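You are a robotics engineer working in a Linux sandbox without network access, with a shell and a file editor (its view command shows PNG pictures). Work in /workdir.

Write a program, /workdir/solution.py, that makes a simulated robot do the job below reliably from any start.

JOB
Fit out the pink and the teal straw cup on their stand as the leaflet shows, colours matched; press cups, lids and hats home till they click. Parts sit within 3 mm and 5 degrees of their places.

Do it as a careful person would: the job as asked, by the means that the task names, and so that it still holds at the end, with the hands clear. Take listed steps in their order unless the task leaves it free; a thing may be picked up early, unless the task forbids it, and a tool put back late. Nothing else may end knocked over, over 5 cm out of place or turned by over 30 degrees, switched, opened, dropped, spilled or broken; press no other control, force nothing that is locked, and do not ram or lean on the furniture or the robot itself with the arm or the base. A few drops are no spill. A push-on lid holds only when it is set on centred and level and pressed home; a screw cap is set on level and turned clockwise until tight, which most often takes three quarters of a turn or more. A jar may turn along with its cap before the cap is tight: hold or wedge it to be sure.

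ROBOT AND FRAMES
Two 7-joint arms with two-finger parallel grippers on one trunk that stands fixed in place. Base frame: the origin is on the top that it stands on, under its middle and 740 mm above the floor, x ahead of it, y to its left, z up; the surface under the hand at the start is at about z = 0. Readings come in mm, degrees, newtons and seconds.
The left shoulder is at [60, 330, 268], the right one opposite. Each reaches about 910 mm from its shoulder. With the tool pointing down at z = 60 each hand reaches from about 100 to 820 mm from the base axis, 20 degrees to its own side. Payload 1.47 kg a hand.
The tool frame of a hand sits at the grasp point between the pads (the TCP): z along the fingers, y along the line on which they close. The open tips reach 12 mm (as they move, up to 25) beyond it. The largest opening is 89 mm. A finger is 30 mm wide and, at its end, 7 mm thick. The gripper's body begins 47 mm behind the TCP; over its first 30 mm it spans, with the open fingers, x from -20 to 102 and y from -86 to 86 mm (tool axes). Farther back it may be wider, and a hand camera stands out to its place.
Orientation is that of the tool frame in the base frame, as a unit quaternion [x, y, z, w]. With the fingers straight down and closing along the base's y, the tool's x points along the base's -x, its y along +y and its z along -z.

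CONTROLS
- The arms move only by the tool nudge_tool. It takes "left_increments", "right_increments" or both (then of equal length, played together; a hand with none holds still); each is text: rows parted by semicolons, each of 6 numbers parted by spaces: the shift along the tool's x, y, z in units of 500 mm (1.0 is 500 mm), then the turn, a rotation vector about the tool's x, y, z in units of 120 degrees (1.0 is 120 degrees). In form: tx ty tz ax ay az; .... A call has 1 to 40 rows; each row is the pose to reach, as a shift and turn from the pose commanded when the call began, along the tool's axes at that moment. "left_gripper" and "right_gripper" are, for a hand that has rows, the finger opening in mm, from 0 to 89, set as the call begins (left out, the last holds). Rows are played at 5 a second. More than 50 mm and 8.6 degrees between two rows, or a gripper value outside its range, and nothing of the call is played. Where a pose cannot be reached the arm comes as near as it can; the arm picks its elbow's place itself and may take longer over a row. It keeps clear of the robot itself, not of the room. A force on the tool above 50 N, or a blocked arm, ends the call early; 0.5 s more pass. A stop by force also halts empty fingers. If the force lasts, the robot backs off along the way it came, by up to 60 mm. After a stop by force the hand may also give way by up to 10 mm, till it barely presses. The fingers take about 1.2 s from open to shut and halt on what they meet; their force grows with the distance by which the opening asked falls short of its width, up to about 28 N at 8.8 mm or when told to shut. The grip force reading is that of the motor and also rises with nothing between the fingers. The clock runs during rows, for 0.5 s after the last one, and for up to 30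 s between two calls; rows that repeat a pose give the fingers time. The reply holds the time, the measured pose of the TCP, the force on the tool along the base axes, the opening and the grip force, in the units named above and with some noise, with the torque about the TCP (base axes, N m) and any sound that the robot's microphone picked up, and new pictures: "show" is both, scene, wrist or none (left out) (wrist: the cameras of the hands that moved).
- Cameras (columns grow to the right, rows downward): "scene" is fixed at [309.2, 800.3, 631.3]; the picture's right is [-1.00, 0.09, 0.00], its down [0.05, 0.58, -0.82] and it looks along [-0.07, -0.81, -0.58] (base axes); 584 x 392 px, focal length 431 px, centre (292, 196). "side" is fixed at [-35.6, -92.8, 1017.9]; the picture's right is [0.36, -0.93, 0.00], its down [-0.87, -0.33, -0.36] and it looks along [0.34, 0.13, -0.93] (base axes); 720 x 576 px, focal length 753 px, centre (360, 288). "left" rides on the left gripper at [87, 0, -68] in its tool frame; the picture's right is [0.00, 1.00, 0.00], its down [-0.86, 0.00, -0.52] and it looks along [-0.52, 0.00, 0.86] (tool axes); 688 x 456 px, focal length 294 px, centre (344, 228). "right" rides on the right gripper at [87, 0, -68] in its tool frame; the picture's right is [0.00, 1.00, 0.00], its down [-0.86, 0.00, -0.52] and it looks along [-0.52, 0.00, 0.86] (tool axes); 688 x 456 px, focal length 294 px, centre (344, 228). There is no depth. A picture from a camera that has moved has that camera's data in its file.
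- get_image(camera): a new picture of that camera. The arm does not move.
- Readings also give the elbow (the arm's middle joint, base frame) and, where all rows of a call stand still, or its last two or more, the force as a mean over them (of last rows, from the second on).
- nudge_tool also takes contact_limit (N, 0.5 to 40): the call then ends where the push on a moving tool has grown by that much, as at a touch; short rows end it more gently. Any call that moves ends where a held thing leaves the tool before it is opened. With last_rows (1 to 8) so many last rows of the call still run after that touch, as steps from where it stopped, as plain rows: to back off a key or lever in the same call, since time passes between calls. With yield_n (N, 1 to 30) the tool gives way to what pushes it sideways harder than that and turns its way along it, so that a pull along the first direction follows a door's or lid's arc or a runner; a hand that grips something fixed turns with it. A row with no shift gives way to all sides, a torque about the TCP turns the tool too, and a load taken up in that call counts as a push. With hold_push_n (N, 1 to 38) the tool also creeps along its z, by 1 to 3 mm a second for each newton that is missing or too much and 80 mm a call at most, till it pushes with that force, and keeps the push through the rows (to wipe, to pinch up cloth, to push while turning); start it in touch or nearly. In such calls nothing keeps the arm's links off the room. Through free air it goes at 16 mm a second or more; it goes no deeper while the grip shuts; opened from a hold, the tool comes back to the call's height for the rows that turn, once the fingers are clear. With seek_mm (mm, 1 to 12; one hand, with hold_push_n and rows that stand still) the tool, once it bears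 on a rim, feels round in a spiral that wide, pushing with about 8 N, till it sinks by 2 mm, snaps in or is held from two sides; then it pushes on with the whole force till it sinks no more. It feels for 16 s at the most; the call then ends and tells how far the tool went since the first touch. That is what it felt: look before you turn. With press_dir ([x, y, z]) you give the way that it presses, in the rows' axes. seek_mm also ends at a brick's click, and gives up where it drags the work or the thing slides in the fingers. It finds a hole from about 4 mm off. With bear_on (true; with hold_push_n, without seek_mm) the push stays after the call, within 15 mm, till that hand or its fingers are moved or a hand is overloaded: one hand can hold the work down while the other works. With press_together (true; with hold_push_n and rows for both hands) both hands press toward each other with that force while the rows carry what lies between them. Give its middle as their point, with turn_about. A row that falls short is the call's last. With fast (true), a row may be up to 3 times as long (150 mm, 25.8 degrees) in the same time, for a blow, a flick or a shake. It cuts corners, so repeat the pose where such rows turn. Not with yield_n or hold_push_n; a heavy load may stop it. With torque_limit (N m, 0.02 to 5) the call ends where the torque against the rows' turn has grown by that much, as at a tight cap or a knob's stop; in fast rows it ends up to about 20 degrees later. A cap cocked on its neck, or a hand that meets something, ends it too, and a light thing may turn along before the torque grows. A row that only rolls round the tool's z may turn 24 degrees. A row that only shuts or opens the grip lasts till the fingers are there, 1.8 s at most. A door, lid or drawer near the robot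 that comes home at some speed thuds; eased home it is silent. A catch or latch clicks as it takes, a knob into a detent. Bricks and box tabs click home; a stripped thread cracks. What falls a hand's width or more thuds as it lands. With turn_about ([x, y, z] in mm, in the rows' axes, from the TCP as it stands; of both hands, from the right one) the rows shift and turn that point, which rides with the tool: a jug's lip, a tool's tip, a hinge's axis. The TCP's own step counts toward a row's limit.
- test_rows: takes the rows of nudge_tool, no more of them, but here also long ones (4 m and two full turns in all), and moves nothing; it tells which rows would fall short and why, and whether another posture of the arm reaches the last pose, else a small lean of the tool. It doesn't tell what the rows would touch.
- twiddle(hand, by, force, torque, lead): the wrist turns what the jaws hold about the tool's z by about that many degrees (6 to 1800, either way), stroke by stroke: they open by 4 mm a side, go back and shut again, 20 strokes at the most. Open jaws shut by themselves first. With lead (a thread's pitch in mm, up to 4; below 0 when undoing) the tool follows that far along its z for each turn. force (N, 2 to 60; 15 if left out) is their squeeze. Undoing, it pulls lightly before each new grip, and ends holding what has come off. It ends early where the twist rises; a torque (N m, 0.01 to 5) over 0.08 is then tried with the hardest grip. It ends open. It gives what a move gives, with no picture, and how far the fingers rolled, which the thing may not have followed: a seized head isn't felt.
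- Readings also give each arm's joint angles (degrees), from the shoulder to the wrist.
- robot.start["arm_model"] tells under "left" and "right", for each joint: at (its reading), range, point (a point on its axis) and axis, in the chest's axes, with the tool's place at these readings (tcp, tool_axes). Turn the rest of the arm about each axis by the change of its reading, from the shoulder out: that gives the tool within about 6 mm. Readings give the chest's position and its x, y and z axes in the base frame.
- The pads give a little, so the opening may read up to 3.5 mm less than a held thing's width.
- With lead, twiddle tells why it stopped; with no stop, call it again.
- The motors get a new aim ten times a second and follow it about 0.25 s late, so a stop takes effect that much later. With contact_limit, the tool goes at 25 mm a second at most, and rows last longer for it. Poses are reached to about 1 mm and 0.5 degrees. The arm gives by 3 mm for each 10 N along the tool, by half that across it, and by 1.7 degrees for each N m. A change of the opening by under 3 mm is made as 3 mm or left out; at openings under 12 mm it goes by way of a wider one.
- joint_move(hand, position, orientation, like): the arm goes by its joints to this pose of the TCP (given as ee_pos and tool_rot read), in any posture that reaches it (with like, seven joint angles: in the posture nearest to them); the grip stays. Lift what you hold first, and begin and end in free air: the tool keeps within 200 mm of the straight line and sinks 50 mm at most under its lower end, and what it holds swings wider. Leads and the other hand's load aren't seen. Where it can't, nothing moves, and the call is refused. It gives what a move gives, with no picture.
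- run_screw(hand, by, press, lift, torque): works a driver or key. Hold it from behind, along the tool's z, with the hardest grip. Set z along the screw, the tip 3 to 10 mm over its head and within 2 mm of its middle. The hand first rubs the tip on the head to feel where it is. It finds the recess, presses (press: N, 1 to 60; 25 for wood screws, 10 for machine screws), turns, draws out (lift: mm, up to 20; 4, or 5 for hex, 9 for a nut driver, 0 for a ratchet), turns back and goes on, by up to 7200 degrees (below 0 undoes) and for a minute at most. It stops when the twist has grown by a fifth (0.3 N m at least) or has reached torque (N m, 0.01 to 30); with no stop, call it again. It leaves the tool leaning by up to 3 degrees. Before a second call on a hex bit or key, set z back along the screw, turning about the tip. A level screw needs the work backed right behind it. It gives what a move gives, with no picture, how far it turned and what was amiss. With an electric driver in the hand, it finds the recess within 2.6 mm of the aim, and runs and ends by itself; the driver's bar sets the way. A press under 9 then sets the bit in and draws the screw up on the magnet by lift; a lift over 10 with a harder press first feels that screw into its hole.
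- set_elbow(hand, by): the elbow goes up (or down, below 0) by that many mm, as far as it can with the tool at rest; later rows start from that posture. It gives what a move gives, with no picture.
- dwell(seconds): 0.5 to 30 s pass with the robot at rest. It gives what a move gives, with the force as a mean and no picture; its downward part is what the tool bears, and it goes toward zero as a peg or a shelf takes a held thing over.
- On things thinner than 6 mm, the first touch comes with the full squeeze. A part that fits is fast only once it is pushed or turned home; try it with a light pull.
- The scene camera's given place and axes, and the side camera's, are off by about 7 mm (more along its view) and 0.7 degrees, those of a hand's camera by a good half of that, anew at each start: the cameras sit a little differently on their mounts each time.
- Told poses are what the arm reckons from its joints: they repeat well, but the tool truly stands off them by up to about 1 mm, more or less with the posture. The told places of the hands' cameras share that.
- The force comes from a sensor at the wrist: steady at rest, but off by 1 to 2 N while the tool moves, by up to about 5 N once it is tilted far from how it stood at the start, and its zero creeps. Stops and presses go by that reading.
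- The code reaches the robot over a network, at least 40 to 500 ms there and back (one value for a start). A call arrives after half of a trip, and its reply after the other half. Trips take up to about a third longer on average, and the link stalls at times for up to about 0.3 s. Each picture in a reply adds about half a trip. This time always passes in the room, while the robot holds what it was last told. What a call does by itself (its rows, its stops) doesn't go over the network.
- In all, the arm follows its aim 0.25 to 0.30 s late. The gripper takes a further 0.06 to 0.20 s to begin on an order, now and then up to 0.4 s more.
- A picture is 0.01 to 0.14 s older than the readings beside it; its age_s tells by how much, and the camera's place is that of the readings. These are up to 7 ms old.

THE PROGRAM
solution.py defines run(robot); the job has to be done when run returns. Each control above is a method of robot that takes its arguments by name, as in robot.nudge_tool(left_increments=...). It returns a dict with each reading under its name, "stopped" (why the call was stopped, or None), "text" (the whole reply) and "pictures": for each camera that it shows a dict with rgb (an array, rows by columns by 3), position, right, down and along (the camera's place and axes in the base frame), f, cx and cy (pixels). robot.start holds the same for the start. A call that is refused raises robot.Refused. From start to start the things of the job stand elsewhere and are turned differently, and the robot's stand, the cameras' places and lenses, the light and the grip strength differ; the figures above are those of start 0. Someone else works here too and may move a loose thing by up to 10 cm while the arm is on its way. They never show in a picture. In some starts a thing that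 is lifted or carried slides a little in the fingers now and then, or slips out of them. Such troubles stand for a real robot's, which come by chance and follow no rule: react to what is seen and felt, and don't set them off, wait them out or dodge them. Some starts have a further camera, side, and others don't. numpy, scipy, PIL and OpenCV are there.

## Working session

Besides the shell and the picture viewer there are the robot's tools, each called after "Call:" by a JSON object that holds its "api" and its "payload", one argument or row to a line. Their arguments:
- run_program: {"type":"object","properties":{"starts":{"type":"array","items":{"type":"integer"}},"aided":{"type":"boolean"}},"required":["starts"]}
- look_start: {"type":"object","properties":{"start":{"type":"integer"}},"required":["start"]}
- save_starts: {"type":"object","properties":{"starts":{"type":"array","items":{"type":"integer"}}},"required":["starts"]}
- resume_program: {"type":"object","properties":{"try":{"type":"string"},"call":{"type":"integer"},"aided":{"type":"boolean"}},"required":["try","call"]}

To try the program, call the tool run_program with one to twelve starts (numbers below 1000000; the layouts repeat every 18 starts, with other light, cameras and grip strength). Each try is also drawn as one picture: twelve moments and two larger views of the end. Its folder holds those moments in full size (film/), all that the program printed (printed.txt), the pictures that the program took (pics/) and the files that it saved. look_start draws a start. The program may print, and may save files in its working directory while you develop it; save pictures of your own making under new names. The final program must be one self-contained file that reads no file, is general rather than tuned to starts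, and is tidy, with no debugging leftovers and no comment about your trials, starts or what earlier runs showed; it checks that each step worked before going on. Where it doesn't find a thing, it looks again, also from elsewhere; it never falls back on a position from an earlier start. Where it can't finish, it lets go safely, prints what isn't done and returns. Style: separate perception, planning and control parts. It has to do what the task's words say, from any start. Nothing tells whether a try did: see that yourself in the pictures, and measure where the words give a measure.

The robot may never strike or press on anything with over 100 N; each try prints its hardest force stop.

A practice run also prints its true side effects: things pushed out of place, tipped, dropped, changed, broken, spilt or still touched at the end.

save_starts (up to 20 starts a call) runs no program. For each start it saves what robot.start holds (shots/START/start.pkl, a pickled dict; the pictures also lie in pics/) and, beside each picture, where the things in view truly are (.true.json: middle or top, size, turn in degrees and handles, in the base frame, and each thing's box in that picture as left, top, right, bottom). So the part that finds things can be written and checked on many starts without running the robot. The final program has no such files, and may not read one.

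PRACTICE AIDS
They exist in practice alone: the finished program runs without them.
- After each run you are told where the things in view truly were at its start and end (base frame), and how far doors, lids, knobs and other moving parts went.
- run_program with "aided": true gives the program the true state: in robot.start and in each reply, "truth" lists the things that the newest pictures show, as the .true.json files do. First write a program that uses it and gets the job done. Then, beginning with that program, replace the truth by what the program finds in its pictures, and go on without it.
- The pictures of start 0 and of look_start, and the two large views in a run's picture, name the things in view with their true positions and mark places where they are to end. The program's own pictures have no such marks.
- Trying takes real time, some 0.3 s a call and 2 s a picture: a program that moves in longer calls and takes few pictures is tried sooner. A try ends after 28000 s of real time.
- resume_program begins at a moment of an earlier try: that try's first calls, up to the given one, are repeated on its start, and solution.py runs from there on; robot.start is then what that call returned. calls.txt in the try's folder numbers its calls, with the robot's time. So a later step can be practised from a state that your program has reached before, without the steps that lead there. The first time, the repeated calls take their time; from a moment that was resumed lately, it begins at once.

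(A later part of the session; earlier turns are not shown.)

Call:
{"api": "run_program", "payload": {
  "starts": [126,138,128,133,141,131,134,139,143],
  "aided": true
}}

```text
start 126: the program ran to its end; ended at 1074 s after 615 calls; force stops 0; side effects: none; picture: runs/023_start126/film.png
truly, at the start (base frame, mm): white cup stand middle [231.0, 64.0, 13.0], turned 9.0 degrees; pink cup boot middle [151.0, -158.0, 21.0], turned -108.0 degrees; pink handle ring middle [367.0, -218.0, 35.0], turned 74.0 degrees; pink straw middle [365.0, -303.0, 91.0], turned -85.0 degrees; snowflake charm middle [178.0, -229.0, 21.0], turned -85.0 degrees; teal cup boot middle [277.0, 193.0, 19.0], turned -17.0 degrees; teal handle ring middle [363.0, 280.0, 40.0], turned -90.0 degrees; teal straw middle [368.0, 420.0, 91.0], turned -90.0 degrees; snowflake charm middle [188.0, 330.0, 21.0], turned -90.0 degrees; pink glitter cup middle [279.0, -295.0, 66.0], turned -85.0 degrees; pink cup lid middle [260.0, -191.0, 17.0], turned -85.0 degrees; pink straw hat middle [200.0, -284.0, 16.0], turned 16.0 degrees; teal glitter cup middle [283.0, 405.0, 66.0], turned -90.0 degrees; teal cup lid middle [273.0, 300.0, 17.0], turned -90.0 degrees; teal straw hat middle [225.0, 377.0, 15.0], turned 155.0 degrees; leaflet middle [528.0, 26.0, 133.0], turned -90.0 degrees
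truly, at the end (base frame, mm): white cup stand middle [231.0, 64.0, 13.0], turned 9.0 degrees; pink cup boot middle [164.0, 53.0, 29.0], turned -144.0 degrees; pink handle ring middle [164.0, 53.0, 100.0], turned -171.0 degrees; pink straw middle [163.0, 53.0, 113.0], turned -4.0 degrees; snowflake charm middle [164.0, 53.0, 149.0], turned 129.0 degrees; teal cup boot middle [299.0, 75.0, 29.0], turned -35.0 degrees; teal handle ring middle [299.0, 75.0, 100.0], turned -171.0 degrees; teal straw middle [299.0, 75.0, 113.0], turned -156.0 degrees; snowflake charm middle [299.0, 75.0, 149.0], turned -112.0 degrees; pink glitter cup middle [164.0, 53.0, 78.0], turned 75.0 degrees; pink cup lid middle [164.0, 53.0, 136.0], turned -46.0 degrees; pink straw hat middle [163.0, 53.0, 199.0], turned 0.0 degrees; teal glitter cup middle [299.0, 75.0, 78.0], turned -171.0 degrees; teal cup lid middle [299.0, 75.0, 136.0], turned -141.0 degrees; teal straw hat middle [299.0, 75.0, 199.0], turned 18.0 degrees; pink parts board middle [268.0, -221.0, 32.0], turned -85.0 degrees

start 138: the program ran to its end; ended at 1223 s after 681 calls; force stops 0; side effects: none; picture: runs/023_start138/film.png
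truly, at the start (base frame, mm): white cup stand middle [338.0, 5.0, 13.0], turned -90.0 degrees; pink cup boot middle [239.0, -218.0, 21.0], turned -86.0 degrees; pink handle ring middle [347.0, -180.0, 35.0], turned -176.0 degrees; pink straw middle [426.0, -370.0, 91.0], turned -86.0 degrees; snowflake charm middle [240.0, -293.0, 21.0], turned -86.0 degrees; teal cup boot middle [243.0, 205.0, 21.0], turned -90.0 degrees; teal handle ring middle [413.0, 230.0, 40.0], turned -90.0 degrees; teal straw middle [418.0, 370.0, 91.0], turned -90.0 degrees; snowflake charm middle [238.0, 280.0, 21.0], turned -90.0 degrees; pink glitter cup middle [314.0, -341.0, 35.0], turned 142.0 degrees; pink cup lid middle [322.0, -257.0, 17.0], turned -86.0 degrees; pink straw hat middle [395.0, -343.0, 16.0], turned -43.0 degrees; teal glitter cup middle [360.0, 339.0, 35.0], turned -115.0 degrees; teal cup lid middle [331.0, 215.0, 17.0], turned 12.0 degrees; teal straw hat middle [228.0, 331.0, 16.0], turned 161.0 degrees; teal parts board middle [328.0, 280.0, 32.0], turned -90.0 degrees
truly, at the end (base frame, mm): white cup stand middle [338.0, 5.0, 13.0], turned -90.0 degrees; pink cup boot middle [339.0, 73.0, 29.0], turned -100.0 degrees; pink handle ring middle [339.0, 73.0, 100.0], turned -91.0 degrees; pink straw middle [339.0, 74.0, 113.0], turned -10.0 degrees; snowflake charm middle [339.0, 74.0, 149.0], turned -150.0 degrees; teal cup boot middle [338.0, -62.0, 29.0], turned -58.0 degrees; teal handle ring middle [339.0, -62.0, 100.0], turned 90.0 degrees; teal straw middle [338.0, -62.0, 113.0], turned -180.0 degrees; snowflake charm middle [339.0, -62.0, 149.0], turned 30.0 degrees; pink glitter cup middle [339.0, 73.0, 78.0], turned -87.0 degrees; pink cup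 lid middle [339.0, 73.0, 136.0], turned -12.0 degrees; pink straw hat middle [339.0, 74.0, 199.0], turned -83.0 degrees; teal glitter cup middle [338.0, -62.0, 78.0], turned 53.0 degrees; teal cup lid middle [338.0, -62.0, 136.0], turned 170.0 degrees; teal straw hat middle [339.0, -62.0, 199.0], turned 116.0 degrees; pink parts board middle [329.0, -286.0, 32.0], turned -86.0 degrees

start 128: the program ran to its end; ended at 1150 s after 644 calls; force stops 0; side effects: none; picture: runs/023_start128/film.png
truly, at the start (base frame, mm): white cup stand middle [345.0, -40.0, 13.0], turned -93.0 degrees; pink cup boot middle [224.0, -189.0, 20.0], turned 157.0 degrees; pink handle ring middle [413.0, -270.0, 40.0], turned -90.0 degrees; pink straw middle [418.0, -410.0, 91.0], turned -90.0 degrees; snowflake charm middle [238.0, -320.0, 21.0], turned -90.0 degrees; teal cup boot middle [207.0, 170.0, 21.0], turned -96.0 degrees; teal handle ring middle [379.0, 177.0, 40.0], turned -96.0 degrees; teal straw middle [398.0, 316.0, 91.0], turned -96.0 degrees; snowflake charm middle [210.0, 245.0, 21.0], turned -96.0 degrees; pink glitter cup middle [297.0, -391.0, 35.0], turned 136.0 degrees; pink cup lid middle [323.0, -290.0, 17.0], turned -90.0 degrees; pink straw hat middle [175.0, -371.0, 7.0], turned -65.0 degrees; teal glitter cup middle [239.0, 326.0, 35.0], turned 108.0 degrees; teal cup lid middle [291.0, 206.0, 17.0], turned -96.0 degrees; teal straw hat middle [257.0, 152.0, 15.0], turned 174.0 degrees; leaflet middle [590.0, -176.0, 133.0], turned -83.0 degrees
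truly, at the end (base frame, mm): white cup stand middle [345.0, -40.0, 13.0], turned -93.0 degrees; pink cup boot middle [348.0, 27.0, 29.0], turned 138.0 degrees; pink handle ring middle [348.0, 27.0, 100.0], turned -92.0 degrees; pink straw middle [349.0, 27.0, 113.0], turned -32.0 degrees; snowflake charm middle [349.0, 27.0, 149.0], turned -153.0 degrees; teal cup boot middle [341.0, -108.0, 29.0], turned -53.0 degrees; teal handle ring middle [341.0, -108.0, 100.0], turned 88.0 degrees; teal straw middle [342.0, -109.0, 113.0], turned -142.0 degrees; snowflake charm middle [341.0, -108.0, 149.0], turned 88.0 degrees; pink glitter cup middle [348.0, 27.0, 78.0], turned -121.0 degrees; pink cup lid middle [348.0, 27.0, 136.0], turned -62.0 degrees; pink straw hat middle [349.0, 27.0, 199.0], turned 103.0 degrees; teal glitter cup middle [341.0, -108.0, 78.0], turned -159.0 degrees; teal cup lid middle [341.0, -108.0, 136.0], turned -22.0 degrees; teal straw hat middle [342.0, -108.0, 199.0], turned 112.0 degrees; pink parts board middle [328.0, -320.0, 32.0], turned -90.0 degrees

start 133: the program ran to its end; ended at 1528 s after 747 calls; force stops 0; side effects: none; picture: runs/023_start133/film.png
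truly, at the start (base frame, mm): white cup stand middle [231.0, 37.0, 13.0], turned -161.0 degrees; pink cup boot middle [183.0, -136.0, 21.0], turned 11.0 degrees; pink handle ring middle [376.0, -170.0, 40.0], turned -89.0 degrees; pink straw middle [383.0, -310.0, 91.0], turned -89.0 degrees; snowflake charm middle [202.0, -222.0, 21.0], turned -89.0 degrees; teal cup boot middle [193.0, 255.0, 21.0], turned -90.0 degrees; teal handle ring middle [363.0, 280.0, 40.0], turned -90.0 degrees; teal straw middle [368.0, 420.0, 91.0], turned -90.0 degrees; snowflake charm middle [188.0, 330.0, 21.0], turned -90.0 degrees; pink glitter cup middle [297.0, -296.0, 66.0], turned -89.0 degrees; pink cup lid middle [286.0, -191.0, 17.0], turned -89.0 degrees; pink straw hat middle [242.0, -274.0, 16.0], turned 91.0 degrees; teal glitter cup middle [279.0, 378.0, 35.0], turned -54.0 degrees; teal cup lid middle [273.0, 300.0, 17.0], turned -90.0 degrees; teal straw hat middle [144.0, 406.0, 7.0], turned 138.0 degrees; leaflet middle [553.0, -3.0, 133.0], turned -88.0 degrees
truly, at the end (base frame, mm): white cup stand middle [231.0, 37.0, 13.0], turned -161.0 degrees; pink cup boot middle [295.0, 59.0, 29.0], turned -29.0 degrees; pink handle ring middle [296.0, 59.0, 100.0], turned 18.0 degrees; pink straw middle [295.0, 59.0, 113.0], turned -11.0 degrees; snowflake charm middle [295.0, 60.0, 149.0], turned 139.0 degrees; teal cup boot middle [168.0, 14.0, 29.0], turned -38.0 degrees; teal handle ring middle [168.0, 14.0, 100.0], turned -160.0 degrees; teal straw middle [168.0, 15.0, 113.0], turned -151.0 degrees; snowflake charm middle [167.0, 14.0, 149.0], turned -160.0 degrees; pink glitter cup middle [295.0, 59.0, 78.0], turned -39.0 degrees; pink cup lid middle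 [295.0, 59.0, 136.0], turned -85.0 degrees; pink straw hat middle [295.0, 59.0, 199.0], turned -78.0 degrees; teal glitter cup middle [168.0, 14.0, 78.0], turned 6.0 degrees; teal cup lid middle [168.0, 14.0, 136.0], turned 171.0 degrees; teal straw hat middle [168.0, 14.0, 199.0], turned -47.0 degrees; pink parts board middle [292.0, -221.0, 32.0], turned -89.0 degrees

start 141: the program ran to its end; ended at 1137 s after 610 calls; force stops 0; side effects: none; picture: runs/023_start141/film.png
truly, at the start (base frame, mm): white cup stand middle [336.0, 60.0, 13.0], turned -177.0 degrees; pink cup boot middle [231.0, -74.0, 21.0], turned -12.0 degrees; pink handle ring middle [413.0, -120.0, 40.0], turned -90.0 degrees; pink straw middle [418.0, -260.0, 91.0], turned -90.0 degrees; snowflake charm middle [238.0, -170.0, 21.0], turned -90.0 degrees; teal cup boot middle [231.0, 279.0, 21.0], turned -53.0 degrees; teal handle ring middle [419.0, 328.0, 40.0], turned -91.0 degrees; teal straw middle [426.0, 467.0, 91.0], turned -91.0 degrees; snowflake charm middle [245.0, 380.0, 21.0], turned -91.0 degrees; pink glitter cup middle [360.0, -234.0, 35.0], turned 68.0 degrees; pink cup lid middle [315.0, -96.0, 17.0], turned 82.0 degrees; pink straw hat middle [315.0, -34.0, 7.0], turned 134.0 degrees; teal glitter cup middle [364.0, 457.0, 35.0], turned 160.0 degrees; teal cup lid middle [329.0, 349.0, 17.0], turned -91.0 degrees; teal straw hat middle [219.0, 431.0, 15.0], turned 160.0 degrees; leaflet middle [589.0, 148.0, 133.0], turned -89.0 degrees
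truly, at the end (base frame, mm): white cup stand middle [336.0, 60.0, 13.0], turned -177.0 degrees; pink cup boot middle [405.0, 63.0, 29.0], turned 36.0 degrees; pink handle ring middle [405.0, 63.0, 100.0], turned 3.0 degrees; pink straw middle [404.0, 63.0, 113.0], turned -43.0 degrees; snowflake charm middle [405.0, 63.0, 151.0], turned -57.0 degrees; teal cup boot middle [269.0, 56.0, 29.0], turned -65.0 degrees; teal handle ring middle [269.0, 57.0, 100.0], turned -177.0 degrees; teal straw middle [270.0, 56.0, 113.0], turned -164.0 degrees; snowflake charm middle [270.0, 56.0, 149.0], turned 63.0 degrees; pink glitter cup middle [405.0, 63.0, 78.0], turned 29.0 degrees; pink cup lid middle [405.0, 63.0, 138.0], turned 100.0 degrees; pink straw hat middle [405.0, 63.0, 199.0], turned -97.0 degrees; teal glitter cup middle [269.0, 56.0, 78.0], turned 46.0 degrees; teal cup lid middle [269.0, 56.0, 136.0], turned -163.0 degrees; teal straw hat middle [270.0, 56.0, 199.0], turned 11.0 degrees; teal parts board middle [335.0, 379.0, 32.0], turned -91.0 degrees

start 131: the program ran to its end; ended at 1493 s after 730 calls; force stops 0; side effects: none; picture: runs/023_start131/film.png
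truly, at the start (base frame, mm): white cup stand middle [378.0, 102.0, 13.0], turned -92.0 degrees; pink cup boot middle [228.0, -106.0, 21.0], turned 24.0 degrees; pink handle ring middle [410.0, -162.0, 40.0], turned -96.0 degrees; pink straw middle [401.0, -302.0, 91.0], turned -96.0 degrees; snowflake charm middle [231.0, -195.0, 21.0], turned -96.0 degrees; teal cup boot middle [217.0, 454.0, 21.0], turned 32.0 degrees; teal handle ring middle [415.0, 332.0, 40.0], turned -89.0 degrees; teal straw middle [418.0, 472.0, 91.0], turned -89.0 degrees; snowflake charm middle [239.0, 380.0, 21.0], turned -89.0 degrees; pink glitter cup middle [308.0, -250.0, 35.0], turned -179.0 degrees; pink cup lid middle [337.0, -162.0, 17.0], turned 176.0 degrees; pink straw hat middle [207.0, -237.0, 16.0], turned -11.0 degrees; teal glitter cup middle [305.0, 397.0, 35.0], turned 179.0 degrees; teal cup lid middle [244.0, 269.0, 17.0], turned -83.0 degrees; teal straw hat middle [412.0, 430.0, 15.0], turned 4.0 degrees; leaflet middle [602.0, 48.0, 133.0], turned -90.0 degrees
truly, at the end (base frame, mm): white cup stand middle [378.0, 102.0, 13.0], turned -92.0 degrees; pink cup boot middle [380.0, 170.0, 29.0], turned -67.0 degrees; pink handle ring middle [380.0, 169.0, 100.0], turned 88.0 degrees; pink straw middle [381.0, 169.0, 113.0], turned -22.0 degrees; snowflake charm middle [380.0, 170.0, 149.0], turned -153.0 degrees; teal cup boot middle [376.0, 34.0, 29.0], turned -15.0 degrees; teal handle ring middle [376.0, 34.0, 100.0], turned -92.0 degrees; teal straw middle [377.0, 34.0, 113.0], turned -151.0 degrees; snowflake charm middle [376.0, 34.0, 149.0], turned -32.0 degrees; pink glitter cup middle [380.0, 170.0, 78.0], turned -167.0 degrees; pink cup lid middle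 [380.0, 170.0, 136.0], turned -141.0 degrees; pink straw hat middle [381.0, 169.0, 199.0], turned -101.0 degrees; teal glitter cup middle [376.0, 34.0, 78.0], turned 53.0 degrees; teal cup lid middle [376.0, 34.0, 136.0], turned -55.0 degrees; teal straw hat middle [377.0, 34.0, 199.0], turned 81.0 degrees; teal parts board middle [329.0, 381.0, 32.0], turned -89.0 degrees

start 134: the program ran to its end; ended at 1193 s after 602 calls; force stops 0; side effects: none; picture: runs/023_start134/film.png
truly, at the start (base frame, mm): white cup stand middle [286.0, -16.0, 13.0], turned 176.0 degrees; pink cup boot middle [209.0, -252.0, 21.0], turned -89.0 degrees; pink handle ring middle [380.0, -274.0, 40.0], turned -89.0 degrees; pink straw middle [387.0, -414.0, 91.0], turned -89.0 degrees; snowflake charm middle [205.0, -327.0, 21.0], turned -89.0 degrees; teal cup boot middle [196.0, 132.0, 20.0], turned 29.0 degrees; teal handle ring middle [413.0, 180.0, 40.0], turned -90.0 degrees; teal straw middle [418.0, 320.0, 91.0], turned -90.0 degrees; snowflake charm middle [238.0, 230.0, 21.0], turned -90.0 degrees; pink glitter cup middle [293.0, -363.0, 35.0], turned -42.0 degrees; pink cup lid middle [288.0, -244.0, 17.0], turned -14.0 degrees; pink straw hat middle [223.0, -379.0, 16.0], turned 141.0 degrees; teal glitter cup middle [360.0, 305.0, 35.0], turned 168.0 degrees; teal cup lid middle [323.0, 200.0, 17.0], turned -90.0 degrees; teal straw hat middle [215.0, 312.0, 15.0], turned 60.0 degrees; teal parts board middle [328.0, 230.0, 32.0], turned -90.0 degrees
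truly, at the end (base frame, mm): white cup stand middle [286.0, -16.0, 13.0], turned 176.0 degrees; pink cup boot middle [355.0, -21.0, 29.0], turned -78.0 degrees; pink handle ring middle [354.0, -21.0, 100.0], turned -4.0 degrees; pink straw middle [356.0, -20.0, 113.0], turned -33.0 degrees; snowflake charm middle [355.0, -21.0, 149.0], turned 117.0 degrees; teal cup boot middle [219.0, -13.0, 29.0], turned 23.0 degrees; teal handle ring middle [220.0, -13.0, 100.0], turned 176.0 degrees; teal straw middle [220.0, -13.0, 113.0], turned -157.0 degrees; snowflake charm middle [220.0, -12.0, 149.0], turned -125.0 degrees; pink glitter cup middle [355.0, -21.0, 78.0], turned 174.0 degrees; pink cup lid middle [355.0, -21.0, 136.0], turned -2.0 degrees; pink straw hat middle [355.0, -21.0, 199.0], turned -103.0 degrees; teal glitter cup middle [219.0, -13.0, 78.0], turned -23.0 degrees; teal cup lid middle [219.0, -13.0, 136.0], turned -139.0 degrees; teal straw hat middle [220.0, -13.0, 199.0], turned 6.0 degrees; pink parts board middle [295.0, -326.0, 32.0], turned -89.0 degrees

start 139: the program ran to its end; ended at 1266 s after 691 calls; force stops 0; side effects: none; picture: runs/023_start139/film.png
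truly, at the start (base frame, mm): white cup stand middle [300.0, -4.0, 13.0], turned 176.0 degrees; pink cup boot middle [224.0, -174.0, 21.0], turned -122.0 degrees; pink handle ring middle [418.0, -227.0, 40.0], turned -98.0 degrees; pink straw middle [404.0, -367.0, 91.0], turned -98.0 degrees; snowflake charm middle [238.0, -253.0, 21.0], turned -98.0 degrees; teal cup boot middle [259.0, 198.0, 21.0], turned -86.0 degrees; teal handle ring middle [427.0, 234.0, 40.0], turned -86.0 degrees; teal straw middle [423.0, 374.0, 91.0], turned -86.0 degrees; snowflake charm middle [250.0, 273.0, 21.0], turned -86.0 degrees; pink glitter cup middle [301.0, -327.0, 35.0], turned -36.0 degrees; pink cup lid middle [327.0, -235.0, 17.0], turned -98.0 degrees; pink straw hat middle [228.0, -327.0, 22.0], turned -98.0 degrees; teal glitter cup middle [340.0, 353.0, 66.0], turned -86.0 degrees; teal cup lid middle [336.0, 248.0, 17.0], turned -86.0 degrees; teal straw hat middle [205.0, 353.0, 14.0], turned 79.0 degrees; leaflet middle [600.0, 6.0, 133.0], turned -87.0 degrees
truly, at the end (base frame, mm): white cup stand middle [300.0, -4.0, 13.0], turned 176.0 degrees; pink cup boot middle [368.0, -9.0, 29.0], turned -128.0 degrees; pink handle ring middle [368.0, -9.0, 100.0], turned -5.0 degrees; pink straw middle [369.0, -9.0, 113.0], turned -50.0 degrees; snowflake charm middle [368.0, -9.0, 149.0], turned -64.0 degrees; teal cup boot middle [233.0, 2.0, 29.0], turned -92.0 degrees; teal handle ring middle [233.0, 2.0, 100.0], turned 175.0 degrees; teal straw middle [233.0, 2.0, 113.0], turned -129.0 degrees; snowflake charm middle [233.0, 2.0, 149.0], turned 175.0 degrees; pink glitter cup middle [368.0, -9.0, 78.0], turned 53.0 degrees; pink cup lid middle [368.0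, -9.0, 136.0], turned -42.0 degrees; pink straw hat middle [368.0, -9.0, 199.0], turned 83.0 degrees; teal glitter cup middle [233.0, 2.0, 78.0], turned -150.0 degrees; teal cup lid middle [233.0, 2.0, 136.0], turned -136.0 degrees; teal straw hat middle [233.0, 2.0, 199.0], turned 117.0 degrees; pink parts board middle [327.0, -265.0, 32.0], turned -98.0 degrees

start 143: the program ran to its end; ended at 1192 s after 604 calls; force stops 0; side effects: none; picture: runs/023_start143/film.png
truly, at the start (base frame, mm): white cup stand middle [399.0, 58.0, 13.0], turned -96.0 degrees; pink cup boot middle [235.0, -122.0, 21.0], turned 66.0 degrees; pink handle ring middle [429.0, -167.0, 40.0], turned -88.0 degrees; pink straw middle [439.0, -307.0, 91.0], turned -88.0 degrees; snowflake charm middle [256.0, -223.0, 21.0], turned -88.0 degrees; teal cup boot middle [214.0, 251.0, 21.0], turned -89.0 degrees; teal handle ring middle [383.0, 280.0, 40.0], turned -89.0 degrees; teal straw middle [385.0, 420.0, 91.0], turned -89.0 degrees; snowflake charm middle [207.0, 326.0, 21.0], turned -89.0 degrees; pink glitter cup middle [353.0, -295.0, 66.0], turned -88.0 degrees; pink cup lid middle [340.0, -152.0, 17.0], turned 2.0 degrees; pink straw hat middle [289.0, -272.0, 16.0], turned 146.0 degrees; teal glitter cup middle [313.0, 400.0, 35.0], turned 179.0 degrees; teal cup lid middle [293.0, 298.0, 17.0], turned -89.0 degrees; teal straw hat middle [255.0, 355.0, 15.0], turned -152.0 degrees; teal parts board middle [297.0, 328.0, 32.0], turned -89.0 degrees
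truly, at the end (base frame, mm): white cup stand middle [399.0, 58.0, 13.0], turned -96.0 degrees; pink cup boot middle [406.0, 126.0, 29.0], turned -1.0 degrees; pink handle ring middle [406.0, 126.0, 100.0], turned 83.0 degrees; pink straw middle [406.0, 126.0, 113.0], turned -32.0 degrees; snowflake charm middle [406.0, 127.0, 149.0], turned -37.0 degrees; teal cup boot middle [392.0, -10.0, 29.0], turned -111.0 degrees; teal handle ring middle [392.0, -10.0, 100.0], turned -96.0 degrees; teal straw middle [391.0, -10.0, 113.0], turned -170.0 degrees; snowflake charm middle [392.0, -10.0, 149.0], turned 84.0 degrees; pink glitter cup middle [406.0, 126.0, 78.0], turned -50.0 degrees; pink cup lid middle [406.0, 126.0, 136.0], turned 25.0 degrees; pink straw hat middle [406.0, 126.0, 199.0], turned -103.0 degrees; teal glitter cup middle [392.0, -10.0, 78.0], turned 72.0 degrees; teal cup lid middle [392.0, -10.0, 136.0], turned -110.0 degrees; teal straw hat middle [392.0, -10.0, 199.0], turned 75.0 degrees; pink parts board middle [346.0, -220.0, 32.0], turned -88.0 degrees
```

```bash
cd /workdir; for s in 126 138 128 133 141 131 134 139 143; do echo "== $s"; cat runs/023_start$s/printed.txt; grep -E 'TROUBLE|REGRASP|REFUSED|no way|lean [-0-9.]+ [-0-9.]+ true|END' runs/023_start$s/dev.txt | cut -c1-170; done
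```

```text
== 126
#44 no way: no clear route
#44 no way: no clear route
#44 no way: no clear route
#44 no way: no clear route
#451 REFUSED joint_move right [340.0, 89.0, 338.0] [25.0, -25.0, 25.0, 142.0, -79.0, 3.0, 110.0] from [5.3, -33.0, 22.4, 153.5, -165.7, -58.3, 101.6] it found no way ther
#453 REFUSED joint_move right [340.0, 89.0, 338.0] [25.0, -25.0, 25.0, 142.0, -79.0, 3.0, 110.0] from [13.8, -29.1, 24.5, 147.8, -120.7, -28.0, 104.2] it found no way the
#545 lean -2.8 0.7 true [162.0, 53.0, 199.0] t2 y2.0 true [164.0, 53.0, 136.0] t0 y-46.0
#558 lean -1.7 -4.2 true [163.0, 53.0, 199.0] t0 y0.0 true [164.0, 53.0, 136.0] t0 y-46.0
#568 lean -4.2 0.8 true [164.0, 53.0, 199.0] t0 y0.0 true [164.0, 53.0, 136.0] t0 y-46.0
#613 lean 0.3 0.1 true [299.0, 75.0, 199.0] t0 y18.0 true [299.0, 75.0, 136.0] t0 y-141.0
#615 END cpu 327
== 138
#126 TROUBLE Mishap('the cup is not seen where it was')
#372 no way: no clear route
#372 no way: no clear route
#478 REFUSED joint_move right [608.0, -56.0, 365.0] [-18.0, -4.0, 40.0, 122.0, -50.0, 6.0, 7.0] from [-37.0, -26.6, 25.0, 150.3, -158.2, -58.6, 59.1] it found no way ther
#480 REFUSED joint_move right [608.0, -56.0, 365.0] [-18.0, -4.0, 40.0, 122.0, -50.0, 6.0, 7.0] from [-25.2, -14.8, 30.9, 136.2, -104.8, -25.8, 34.1] it found no way ther
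#529 REFUSED joint_move left [526.0, 20.0, 315.0] [-22.0, -14.0, 49.0, 131.0, -81.0, 3.0, 80.0] from [-37.7, -32.0, 36.1, 149.5, -158.4, -59.1, 72.6] it found no way ther
#531 REFUSED joint_move left [526.0, 20.0, 315.0] [-22.0, -14.0, 49.0, 131.0, -81.0, 3.0, 80.0] from [-31.4, -23.3, 44.1, 139.9, -119.7, -28.6, 76.7] it found no way ther
#532 TROUBLE Mishap('the left arm was stopped: stopped (left hand): the held thing left the tool; the commanded pose is now the measured one')
#634 lean -0.1 0.9 true [338.0, 74.0, 199.0] t0 y-83.0 true [339.0, 73.0, 136.0] t0 y-12.0
#677 lean 0.3 0.7 true [339.0, -62.0, 199.0] t1 y116.0 true [338.0, -62.0, 136.0] t0 y170.0
#681 END cpu 355
== 128
#127 TROUBLE Mishap('the cup is not where it was')
#144 REFUSED joint_move right [367.0, 78.0, 333.0] [84.0, -23.0, -32.0, 138.0, 37.0, 20.0, -98.0] from [64.0, -31.5, -29.6, 145.4, 93.8, -16.5, -119.2] it found no way th
#205 REFUSED joint_move left [341.0, -109.0, 336.0] [57.0, -18.0, 3.0, 141.0, 40.0, 8.0, -89.0] from [42.9, -25.4, 5.4, 147.9, 101.2, -24.7, -103.8] it found no way there
#485 REFUSED joint_move right [560.0, -113.0, 325.0] [-31.0, -20.0, 48.0, 134.0, -76.0, 2.0, 37.0] from [-52.9, -34.6, 36.8, 150.8, -156.8, -60.3, 53.2] it found no way t
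#487 REFUSED joint_move right [560.0, -113.0, 325.0] [-31.0, -20.0, 48.0, 134.0, -76.0, 2.0, 37.0] from [-42.4, -26.9, 42.5, 142.1, -116.8, -29.3, 45.2] it found no way t
#527 REFUSED joint_move left [487.0, -49.0, 365.0] [2.0, -12.0, 33.0, 128.0, -81.0, 3.0, -127.0] from [-25.8, -35.7, 35.8, 151.8, -156.7, -60.7, -163.1] it found no way t
#529 REFUSED joint_move left [487.0, -49.0, 365.0] [2.0, -12.0, 33.0, 128.0, -81.0, 3.0, -127.0] from [-10.3, -23.1, 33.3, 139.0, -121.1, -28.1, -143.2] it found no way t
#586 lean 0.6 -0.1 true [349.0, 27.0, 199.0] t0 y102.0 true [348.0, 27.0, 136.0] t0 y-62.0
#605 REFUSED joint_move left [328.0, -95.0, 301.0] [-37.0, 65.0, 90.0, 159.0, 168.0, 80.0, 117.0] from [-17.4, 6.2, 58.0, 150.7, 96.9, 81.2, 127.1] it found no way there;
#607 REFUSED joint_move left [328.0, -95.0, 301.0] [-37.0, 65.0, 90.0, 159.0, 168.0, 80.0, 117.0] from [-0.2, 12.0, 51.0, 157.4, 145.0, 96.6, 137.4] it found no way there
#609 REFUSED joint_move left [328.0, -95.0, 301.0] [-37.0, 65.0, 90.0, 159.0, 168.0, 80.0, 117.0] from [-20.8, 42.4, 71.2, 157.8, 154.2, 86.7, 124.1] it found no way ther
#638 lean 1.1 0.0 true [342.0, -108.0, 199.0] t0 y112.0 true [341.0, -108.0, 136.0] t0 y-22.0
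#644 END cpu 384
== 133
#75 TROUBLE Mishap('the boot slipped out of the fingers')
#224 no way: no clear route
#224 no way: no clear route
#224 no way: no clear route
#461 TROUBLE Mishap('the left arm was stopped: stopped (left hand): the held thing left the tool; the commanded pose is now the measured one')
#508 no way: no clear route
#508 no way: no clear route
#508 no way: no clear route
#508 no way: no clear route
#508 no way: no clear route
#517 TROUBLE Mishap('the straw does not sit right')
#570 REFUSED joint_move right [447.0, 52.0, 324.0] [-10.0, -20.0, 48.0, 135.0, -76.0, 3.0, -87.0] from [-17.5, -33.8, 36.6, 150.7, -157.2, -59.7, -88.4] it found no way t
#572 REFUSED joint_move right [447.0, 52.0, 324.0] [-10.0, -20.0, 48.0, 135.0, -76.0, 3.0, -87.0] from [-12.7, -26.3, 41.6, 142.1, -117.8, -28.1, -86.3] it found no way t
#612 no way: no clear route
#612 no way: no clear route
#612 no way: no clear route
#612 no way: no clear route
#612 no way: no clear route
#667 lean -0.5 0.1 true [295.0, 59.0, 199.0] t0 y-78.0 true [295.0, 59.0, 136.0] t0 y-85.0
#686 TROUBLE Mishap('the fingers met something 3 mm short of the hat')
#686 === GRASP <hatt [144.2, 407.2, 6.8] t105.6 h-95> REGRASP cost 36.4 w19 open31 lean 48/60 grip [-8.3, -0.0, 25.5] cpu 440
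#725 REFUSED joint_move left [626.0, 34.0, 370.0] [-14.0, 4.0, 35.0, 117.0, -64.0, -4.0, 43.0] from [-24.5, 1.4, 19.0, 129.6, -104.1, -64.5, 33.9] it found no way there; 
#732 no way: no clear route
#732 no way: no clear route
#732 no way: no clear route
#732 no way: no clear route
#732 no way: no clear route
#744 lean 0.2 -0.4 true [168.0, 14.0, 199.0] t1 y-47.0 true [168.0, 14.0, 136.0] t0 y171.0
#747 END cpu 465
== 141
#122 TROUBLE Mishap('the cup is not where it was')
#191 REFUSED joint_move left [555.0, 322.0, 360.0] [-18.0, -23.0, 31.0, 139.0, 94.0, -8.0, -18.0] from [-16.5, -22.9, 32.4, 149.7, 139.4, -56.6, -69.8] it found no way th
#194 REFUSED joint_move left [538.0, 150.0, 367.0] [-19.0, -23.0, 30.0, 129.0, 49.0, 41.0, 34.0] from [-18.0, -22.8, 31.5, 138.6, 96.5, -7.9, -20.3] it found no way there
#509 REFUSED joint_move left [511.0, 164.0, 327.0] [39.0, -27.0, -12.0, 146.0, 83.0, 3.0, 109.0] from [30.7, -25.5, -23.9, 149.5, 158.6, -57.2, 110.7] it found no way the
#511 REFUSED joint_move left [511.0, 164.0, 327.0] [39.0, -27.0, -12.0, 146.0, 83.0, 3.0, 109.0] from [32.0, -25.5, -15.6, 147.4, 122.8, -26.3, 108.4] it found no way the
#570 lean 0.1 -0.0 true [405.0, 63.0, 199.0] t0 y-97.0 true [405.0, 63.0, 138.0] t0 y100.0
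#608 lean -0.1 0.4 true [270.0, 56.0, 199.0] t0 y11.0 true [269.0, 56.0, 136.0] t0 y-163.0
#610 END cpu 301
== 131
#110 TROUBLE Mishap('the cup has moved')
#242 no way: no clear route
#242 no way: no clear route
#242 no way: no clear route
#242 no way: no clear route
#492 REFUSED joint_move left [574.0, 266.0, 327.0] [-40.0, -25.0, 40.0, 140.0, -74.0, 2.0, 79.0] from [-67.9, -33.6, 26.0, 153.7, -153.8, -57.7, 91.1] it found no way the
#494 REFUSED joint_move left [574.0, 266.0, 327.0] [-40.0, -25.0, 40.0, 140.0, -74.0, 2.0, 79.0] from [-53.9, -29.3, 33.2, 146.6, -114.1, -27.9, 85.3] it found no way the
#597 REFUSED joint_move right [370.0, 152.0, 262.0] [25.0, 14.0, 34.0, 145.0, 3.0, -52.0, -9.0] from [10.8, -20.9, 24.1, 140.8, 15.4, 38.6, -5.8] it found no way there; n
#620 lean 2.0 3.0 true [382.0, 171.0, 199.0] t2 y-101.0 true [380.0, 170.0, 136.0] t0 y-141.0
#634 lean 1.4 -1.8 true [380.0, 170.0, 199.0] t0 y-102.0 true [380.0, 170.0, 136.0] t0 y-141.0
#644 lean -2.3 -3.3 true [381.0, 170.0, 199.0] t0 y-102.0 true [380.0, 170.0, 136.0] t0 y-141.0
#695 lean -1.0 -2.7 true [375.0, 32.0, 199.0] t2 y80.0 true [376.0, 34.0, 136.0] t0 y-55.0
#709 lean -3.9 2.7 true [376.0, 34.0, 199.0] t0 y81.0 true [376.0, 34.0, 136.0] t0 y-55.0
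#719 lean -1.3 -1.7 true [377.0, 34.0, 199.0] t0 y81.0 true [376.0, 34.0, 136.0] t0 y-55.0
#730 END cpu 363
== 134
#126 TROUBLE Mishap('the cup is not where it was')
#204 no way: no clear route
#204 no way: no clear route
#204 no way: no clear route
#204 no way: no clear route
#204 no way: no clear route
#460 REFUSED joint_move right [525.0, -123.0, 355.0] [42.0, -22.0, -11.0, 140.0, 82.0, 2.0, -127.0] from [42.7, -29.5, -18.4, 147.6, 122.4, -29.3, -123.7] it found no way
#533 REFUSED joint_move right [495.0, -235.0, 214.0] [34.0, -22.0, -24.0, 152.0, 119.0, 17.0, -35.0] from [28.6, -41.4, -16.6, 158.7, 151.0, -56.7, -104.5] it found no wa
#557 lean -0.1 0.3 true [355.0, -21.0, 199.0] t1 y-103.0 true [355.0, -21.0, 136.0] t0 y-2.0
#600 lean 0.7 0.5 true [220.0, -13.0, 199.0] t0 y6.0 true [219.0, -13.0, 136.0] t0 y-139.0
#602 END cpu 326
== 139
#125 TROUBLE Mishap('the cup is not where it was')
#592 lean -6.4 -2.4 true [364.0, -11.0, 199.0] t4 y83.0 true [368.0, -9.0, 136.0] t0 y-42.0
#602 lean -3.4 1.8 true [366.0, -9.0, 199.0] t1 y83.0 true [368.0, -9.0, 136.0] t0 y-42.0
#612 lean 0.9 2.3 true [369.0, -9.0, 199.0] t0 y84.0 true [368.0, -9.0, 136.0] t0 y-42.0
#658 lean -0.4 5.0 true [233.0, 7.0, 199.0] t4 y116.0 true [233.0, 2.0, 136.0] t0 y-136.0
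#670 lean -2.5 0.0 true [233.0, 3.0, 199.0] t1 y116.0 true [233.0, 2.0, 136.0] t0 y-136.0
#680 lean -1.0 -4.8 true [234.0, 2.0, 199.0] t0 y116.0 true [233.0, 2.0, 136.0] t0 y-136.0
#691 END cpu 378
== 143
#230 no way: no clear route
#230 no way: no clear route
#481 REFUSED joint_move left [547.0, 111.0, 362.0] [42.0, -17.0, -11.0, 135.0, 82.0, 3.0, -116.0] from [42.6, -26.7, -17.9, 145.5, 121.4, -28.9, -115.1] it found no way t
#522 REFUSED joint_move right [485.0, -11.0, 215.0] [17.0, 0.0, 32.0, 135.0, 85.0, -11.0, 27.0] from [24.9, -1.2, 34.9, 150.9, 114.2, -69.3, -32.1] it found no way there;
#525 REFUSED joint_move right [411.0, 104.0, 272.0] [11.0, 2.0, 29.0, 119.0, 55.0, 48.0, 86.0] from [20.4, 0.8, 29.6, 133.9, 89.7, -10.9, 21.8] it found no way there; not
#553 lean -0.4 -0.1 true [406.0, 126.0, 199.0] t0 y-103.0 true [406.0, 126.0, 136.0] t0 y25.0
#601 lean -0.3 0.3 true [392.0, -10.0, 199.0] t0 y75.0 true [392.0, -10.0, 136.0] t0 y-110.0
#604 END cpu 258
```

```bash
cd /workdir; grep -n -A14 'GRASP <lidp' runs/023_start141/dev.txt | cut -c1-250
```

```text
100:#305 === GRASP <lidp [315.3, -96.1, 17.7] t0.1 h-0>  cost 2.4 w56.8 open75 lean 0/0 grip [0.0, -0.0, 27.9] cpu 200
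101-#310 still <stand [336.4, 59.4, 12.5] t0.0 h-177> <stand [336.1, 60.1, 12.6] t0.0 h-177> [0.63/487]
102-#310 still <lidp [315.3, -96.1, 17.7] t0.1 h-0> <lidp [314.0, -95.4, 17.6] t0.1 h0> [0.70/132]
103-#310 still <charm [237.5, -169.8, 21.3] t0.0 h30> <charm [237.6, -170.0, 21.3] t0.1 h30> [0.70/219]
104-#310 still <hatp [314.9, -32.6, 7.5] t106.4 h-84> <hatp [314.8, -32.8, 7.3] t106.3 h-83> [0.74/83]
105-#313 still <lidp [314.0, -95.4, 17.6] t0.1 h0> <lidp [315.4, -95.8, 17.8] t0.1 h0> [0.90/159]
106-#313 still <lidp [315.4, -95.8, 17.8] t0.1 h0> <lidp [315.1, -95.8, 18.0] t0.1 h0> [0.83/289]
107-#323 held [-0.4, 0.25, -0.21, 0.17, 0.7, 0.0] [0.68/151] true [405.0, 63.0, 161.0] t0 y100.0
108-#323 still <stand [336.1, 60.1, 12.6] t0.0 h-177> <stand [335.4, 59.9, 12.4] t0.0 h-177> [0.78/258]
109-#329 held [0.21, 0.16, -0.07, -0.08, -0.0, 0.03] [0.68/202] true [405.0, 63.0, 161.0] t0 y100.0
110-#329 lineup <lidp [404.6, 63.8, 161.9] t1.2 h18> true [405.0, 63.0, 161.0] t0 y100.0 [0.66/197] [0.70/764] [0.47/422] <cupp [405.0, 63.5, 78.6] t0.4 h-57> true [405.0, 63.0, 78.0] t0 y29.0
111-#332 felt 0.9
112-#335 pushed 0.9 False
113-#341 result <lidp [404.9, 63.9, 138.6] t0.4 h18> true [405.0, 63.0, 138.0] t0 y100.0 off [-0.51, -0.03, 1.79, -0.04, 0.39, -0.0] [0.78/275]
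114-#348 touch True 1.3
```

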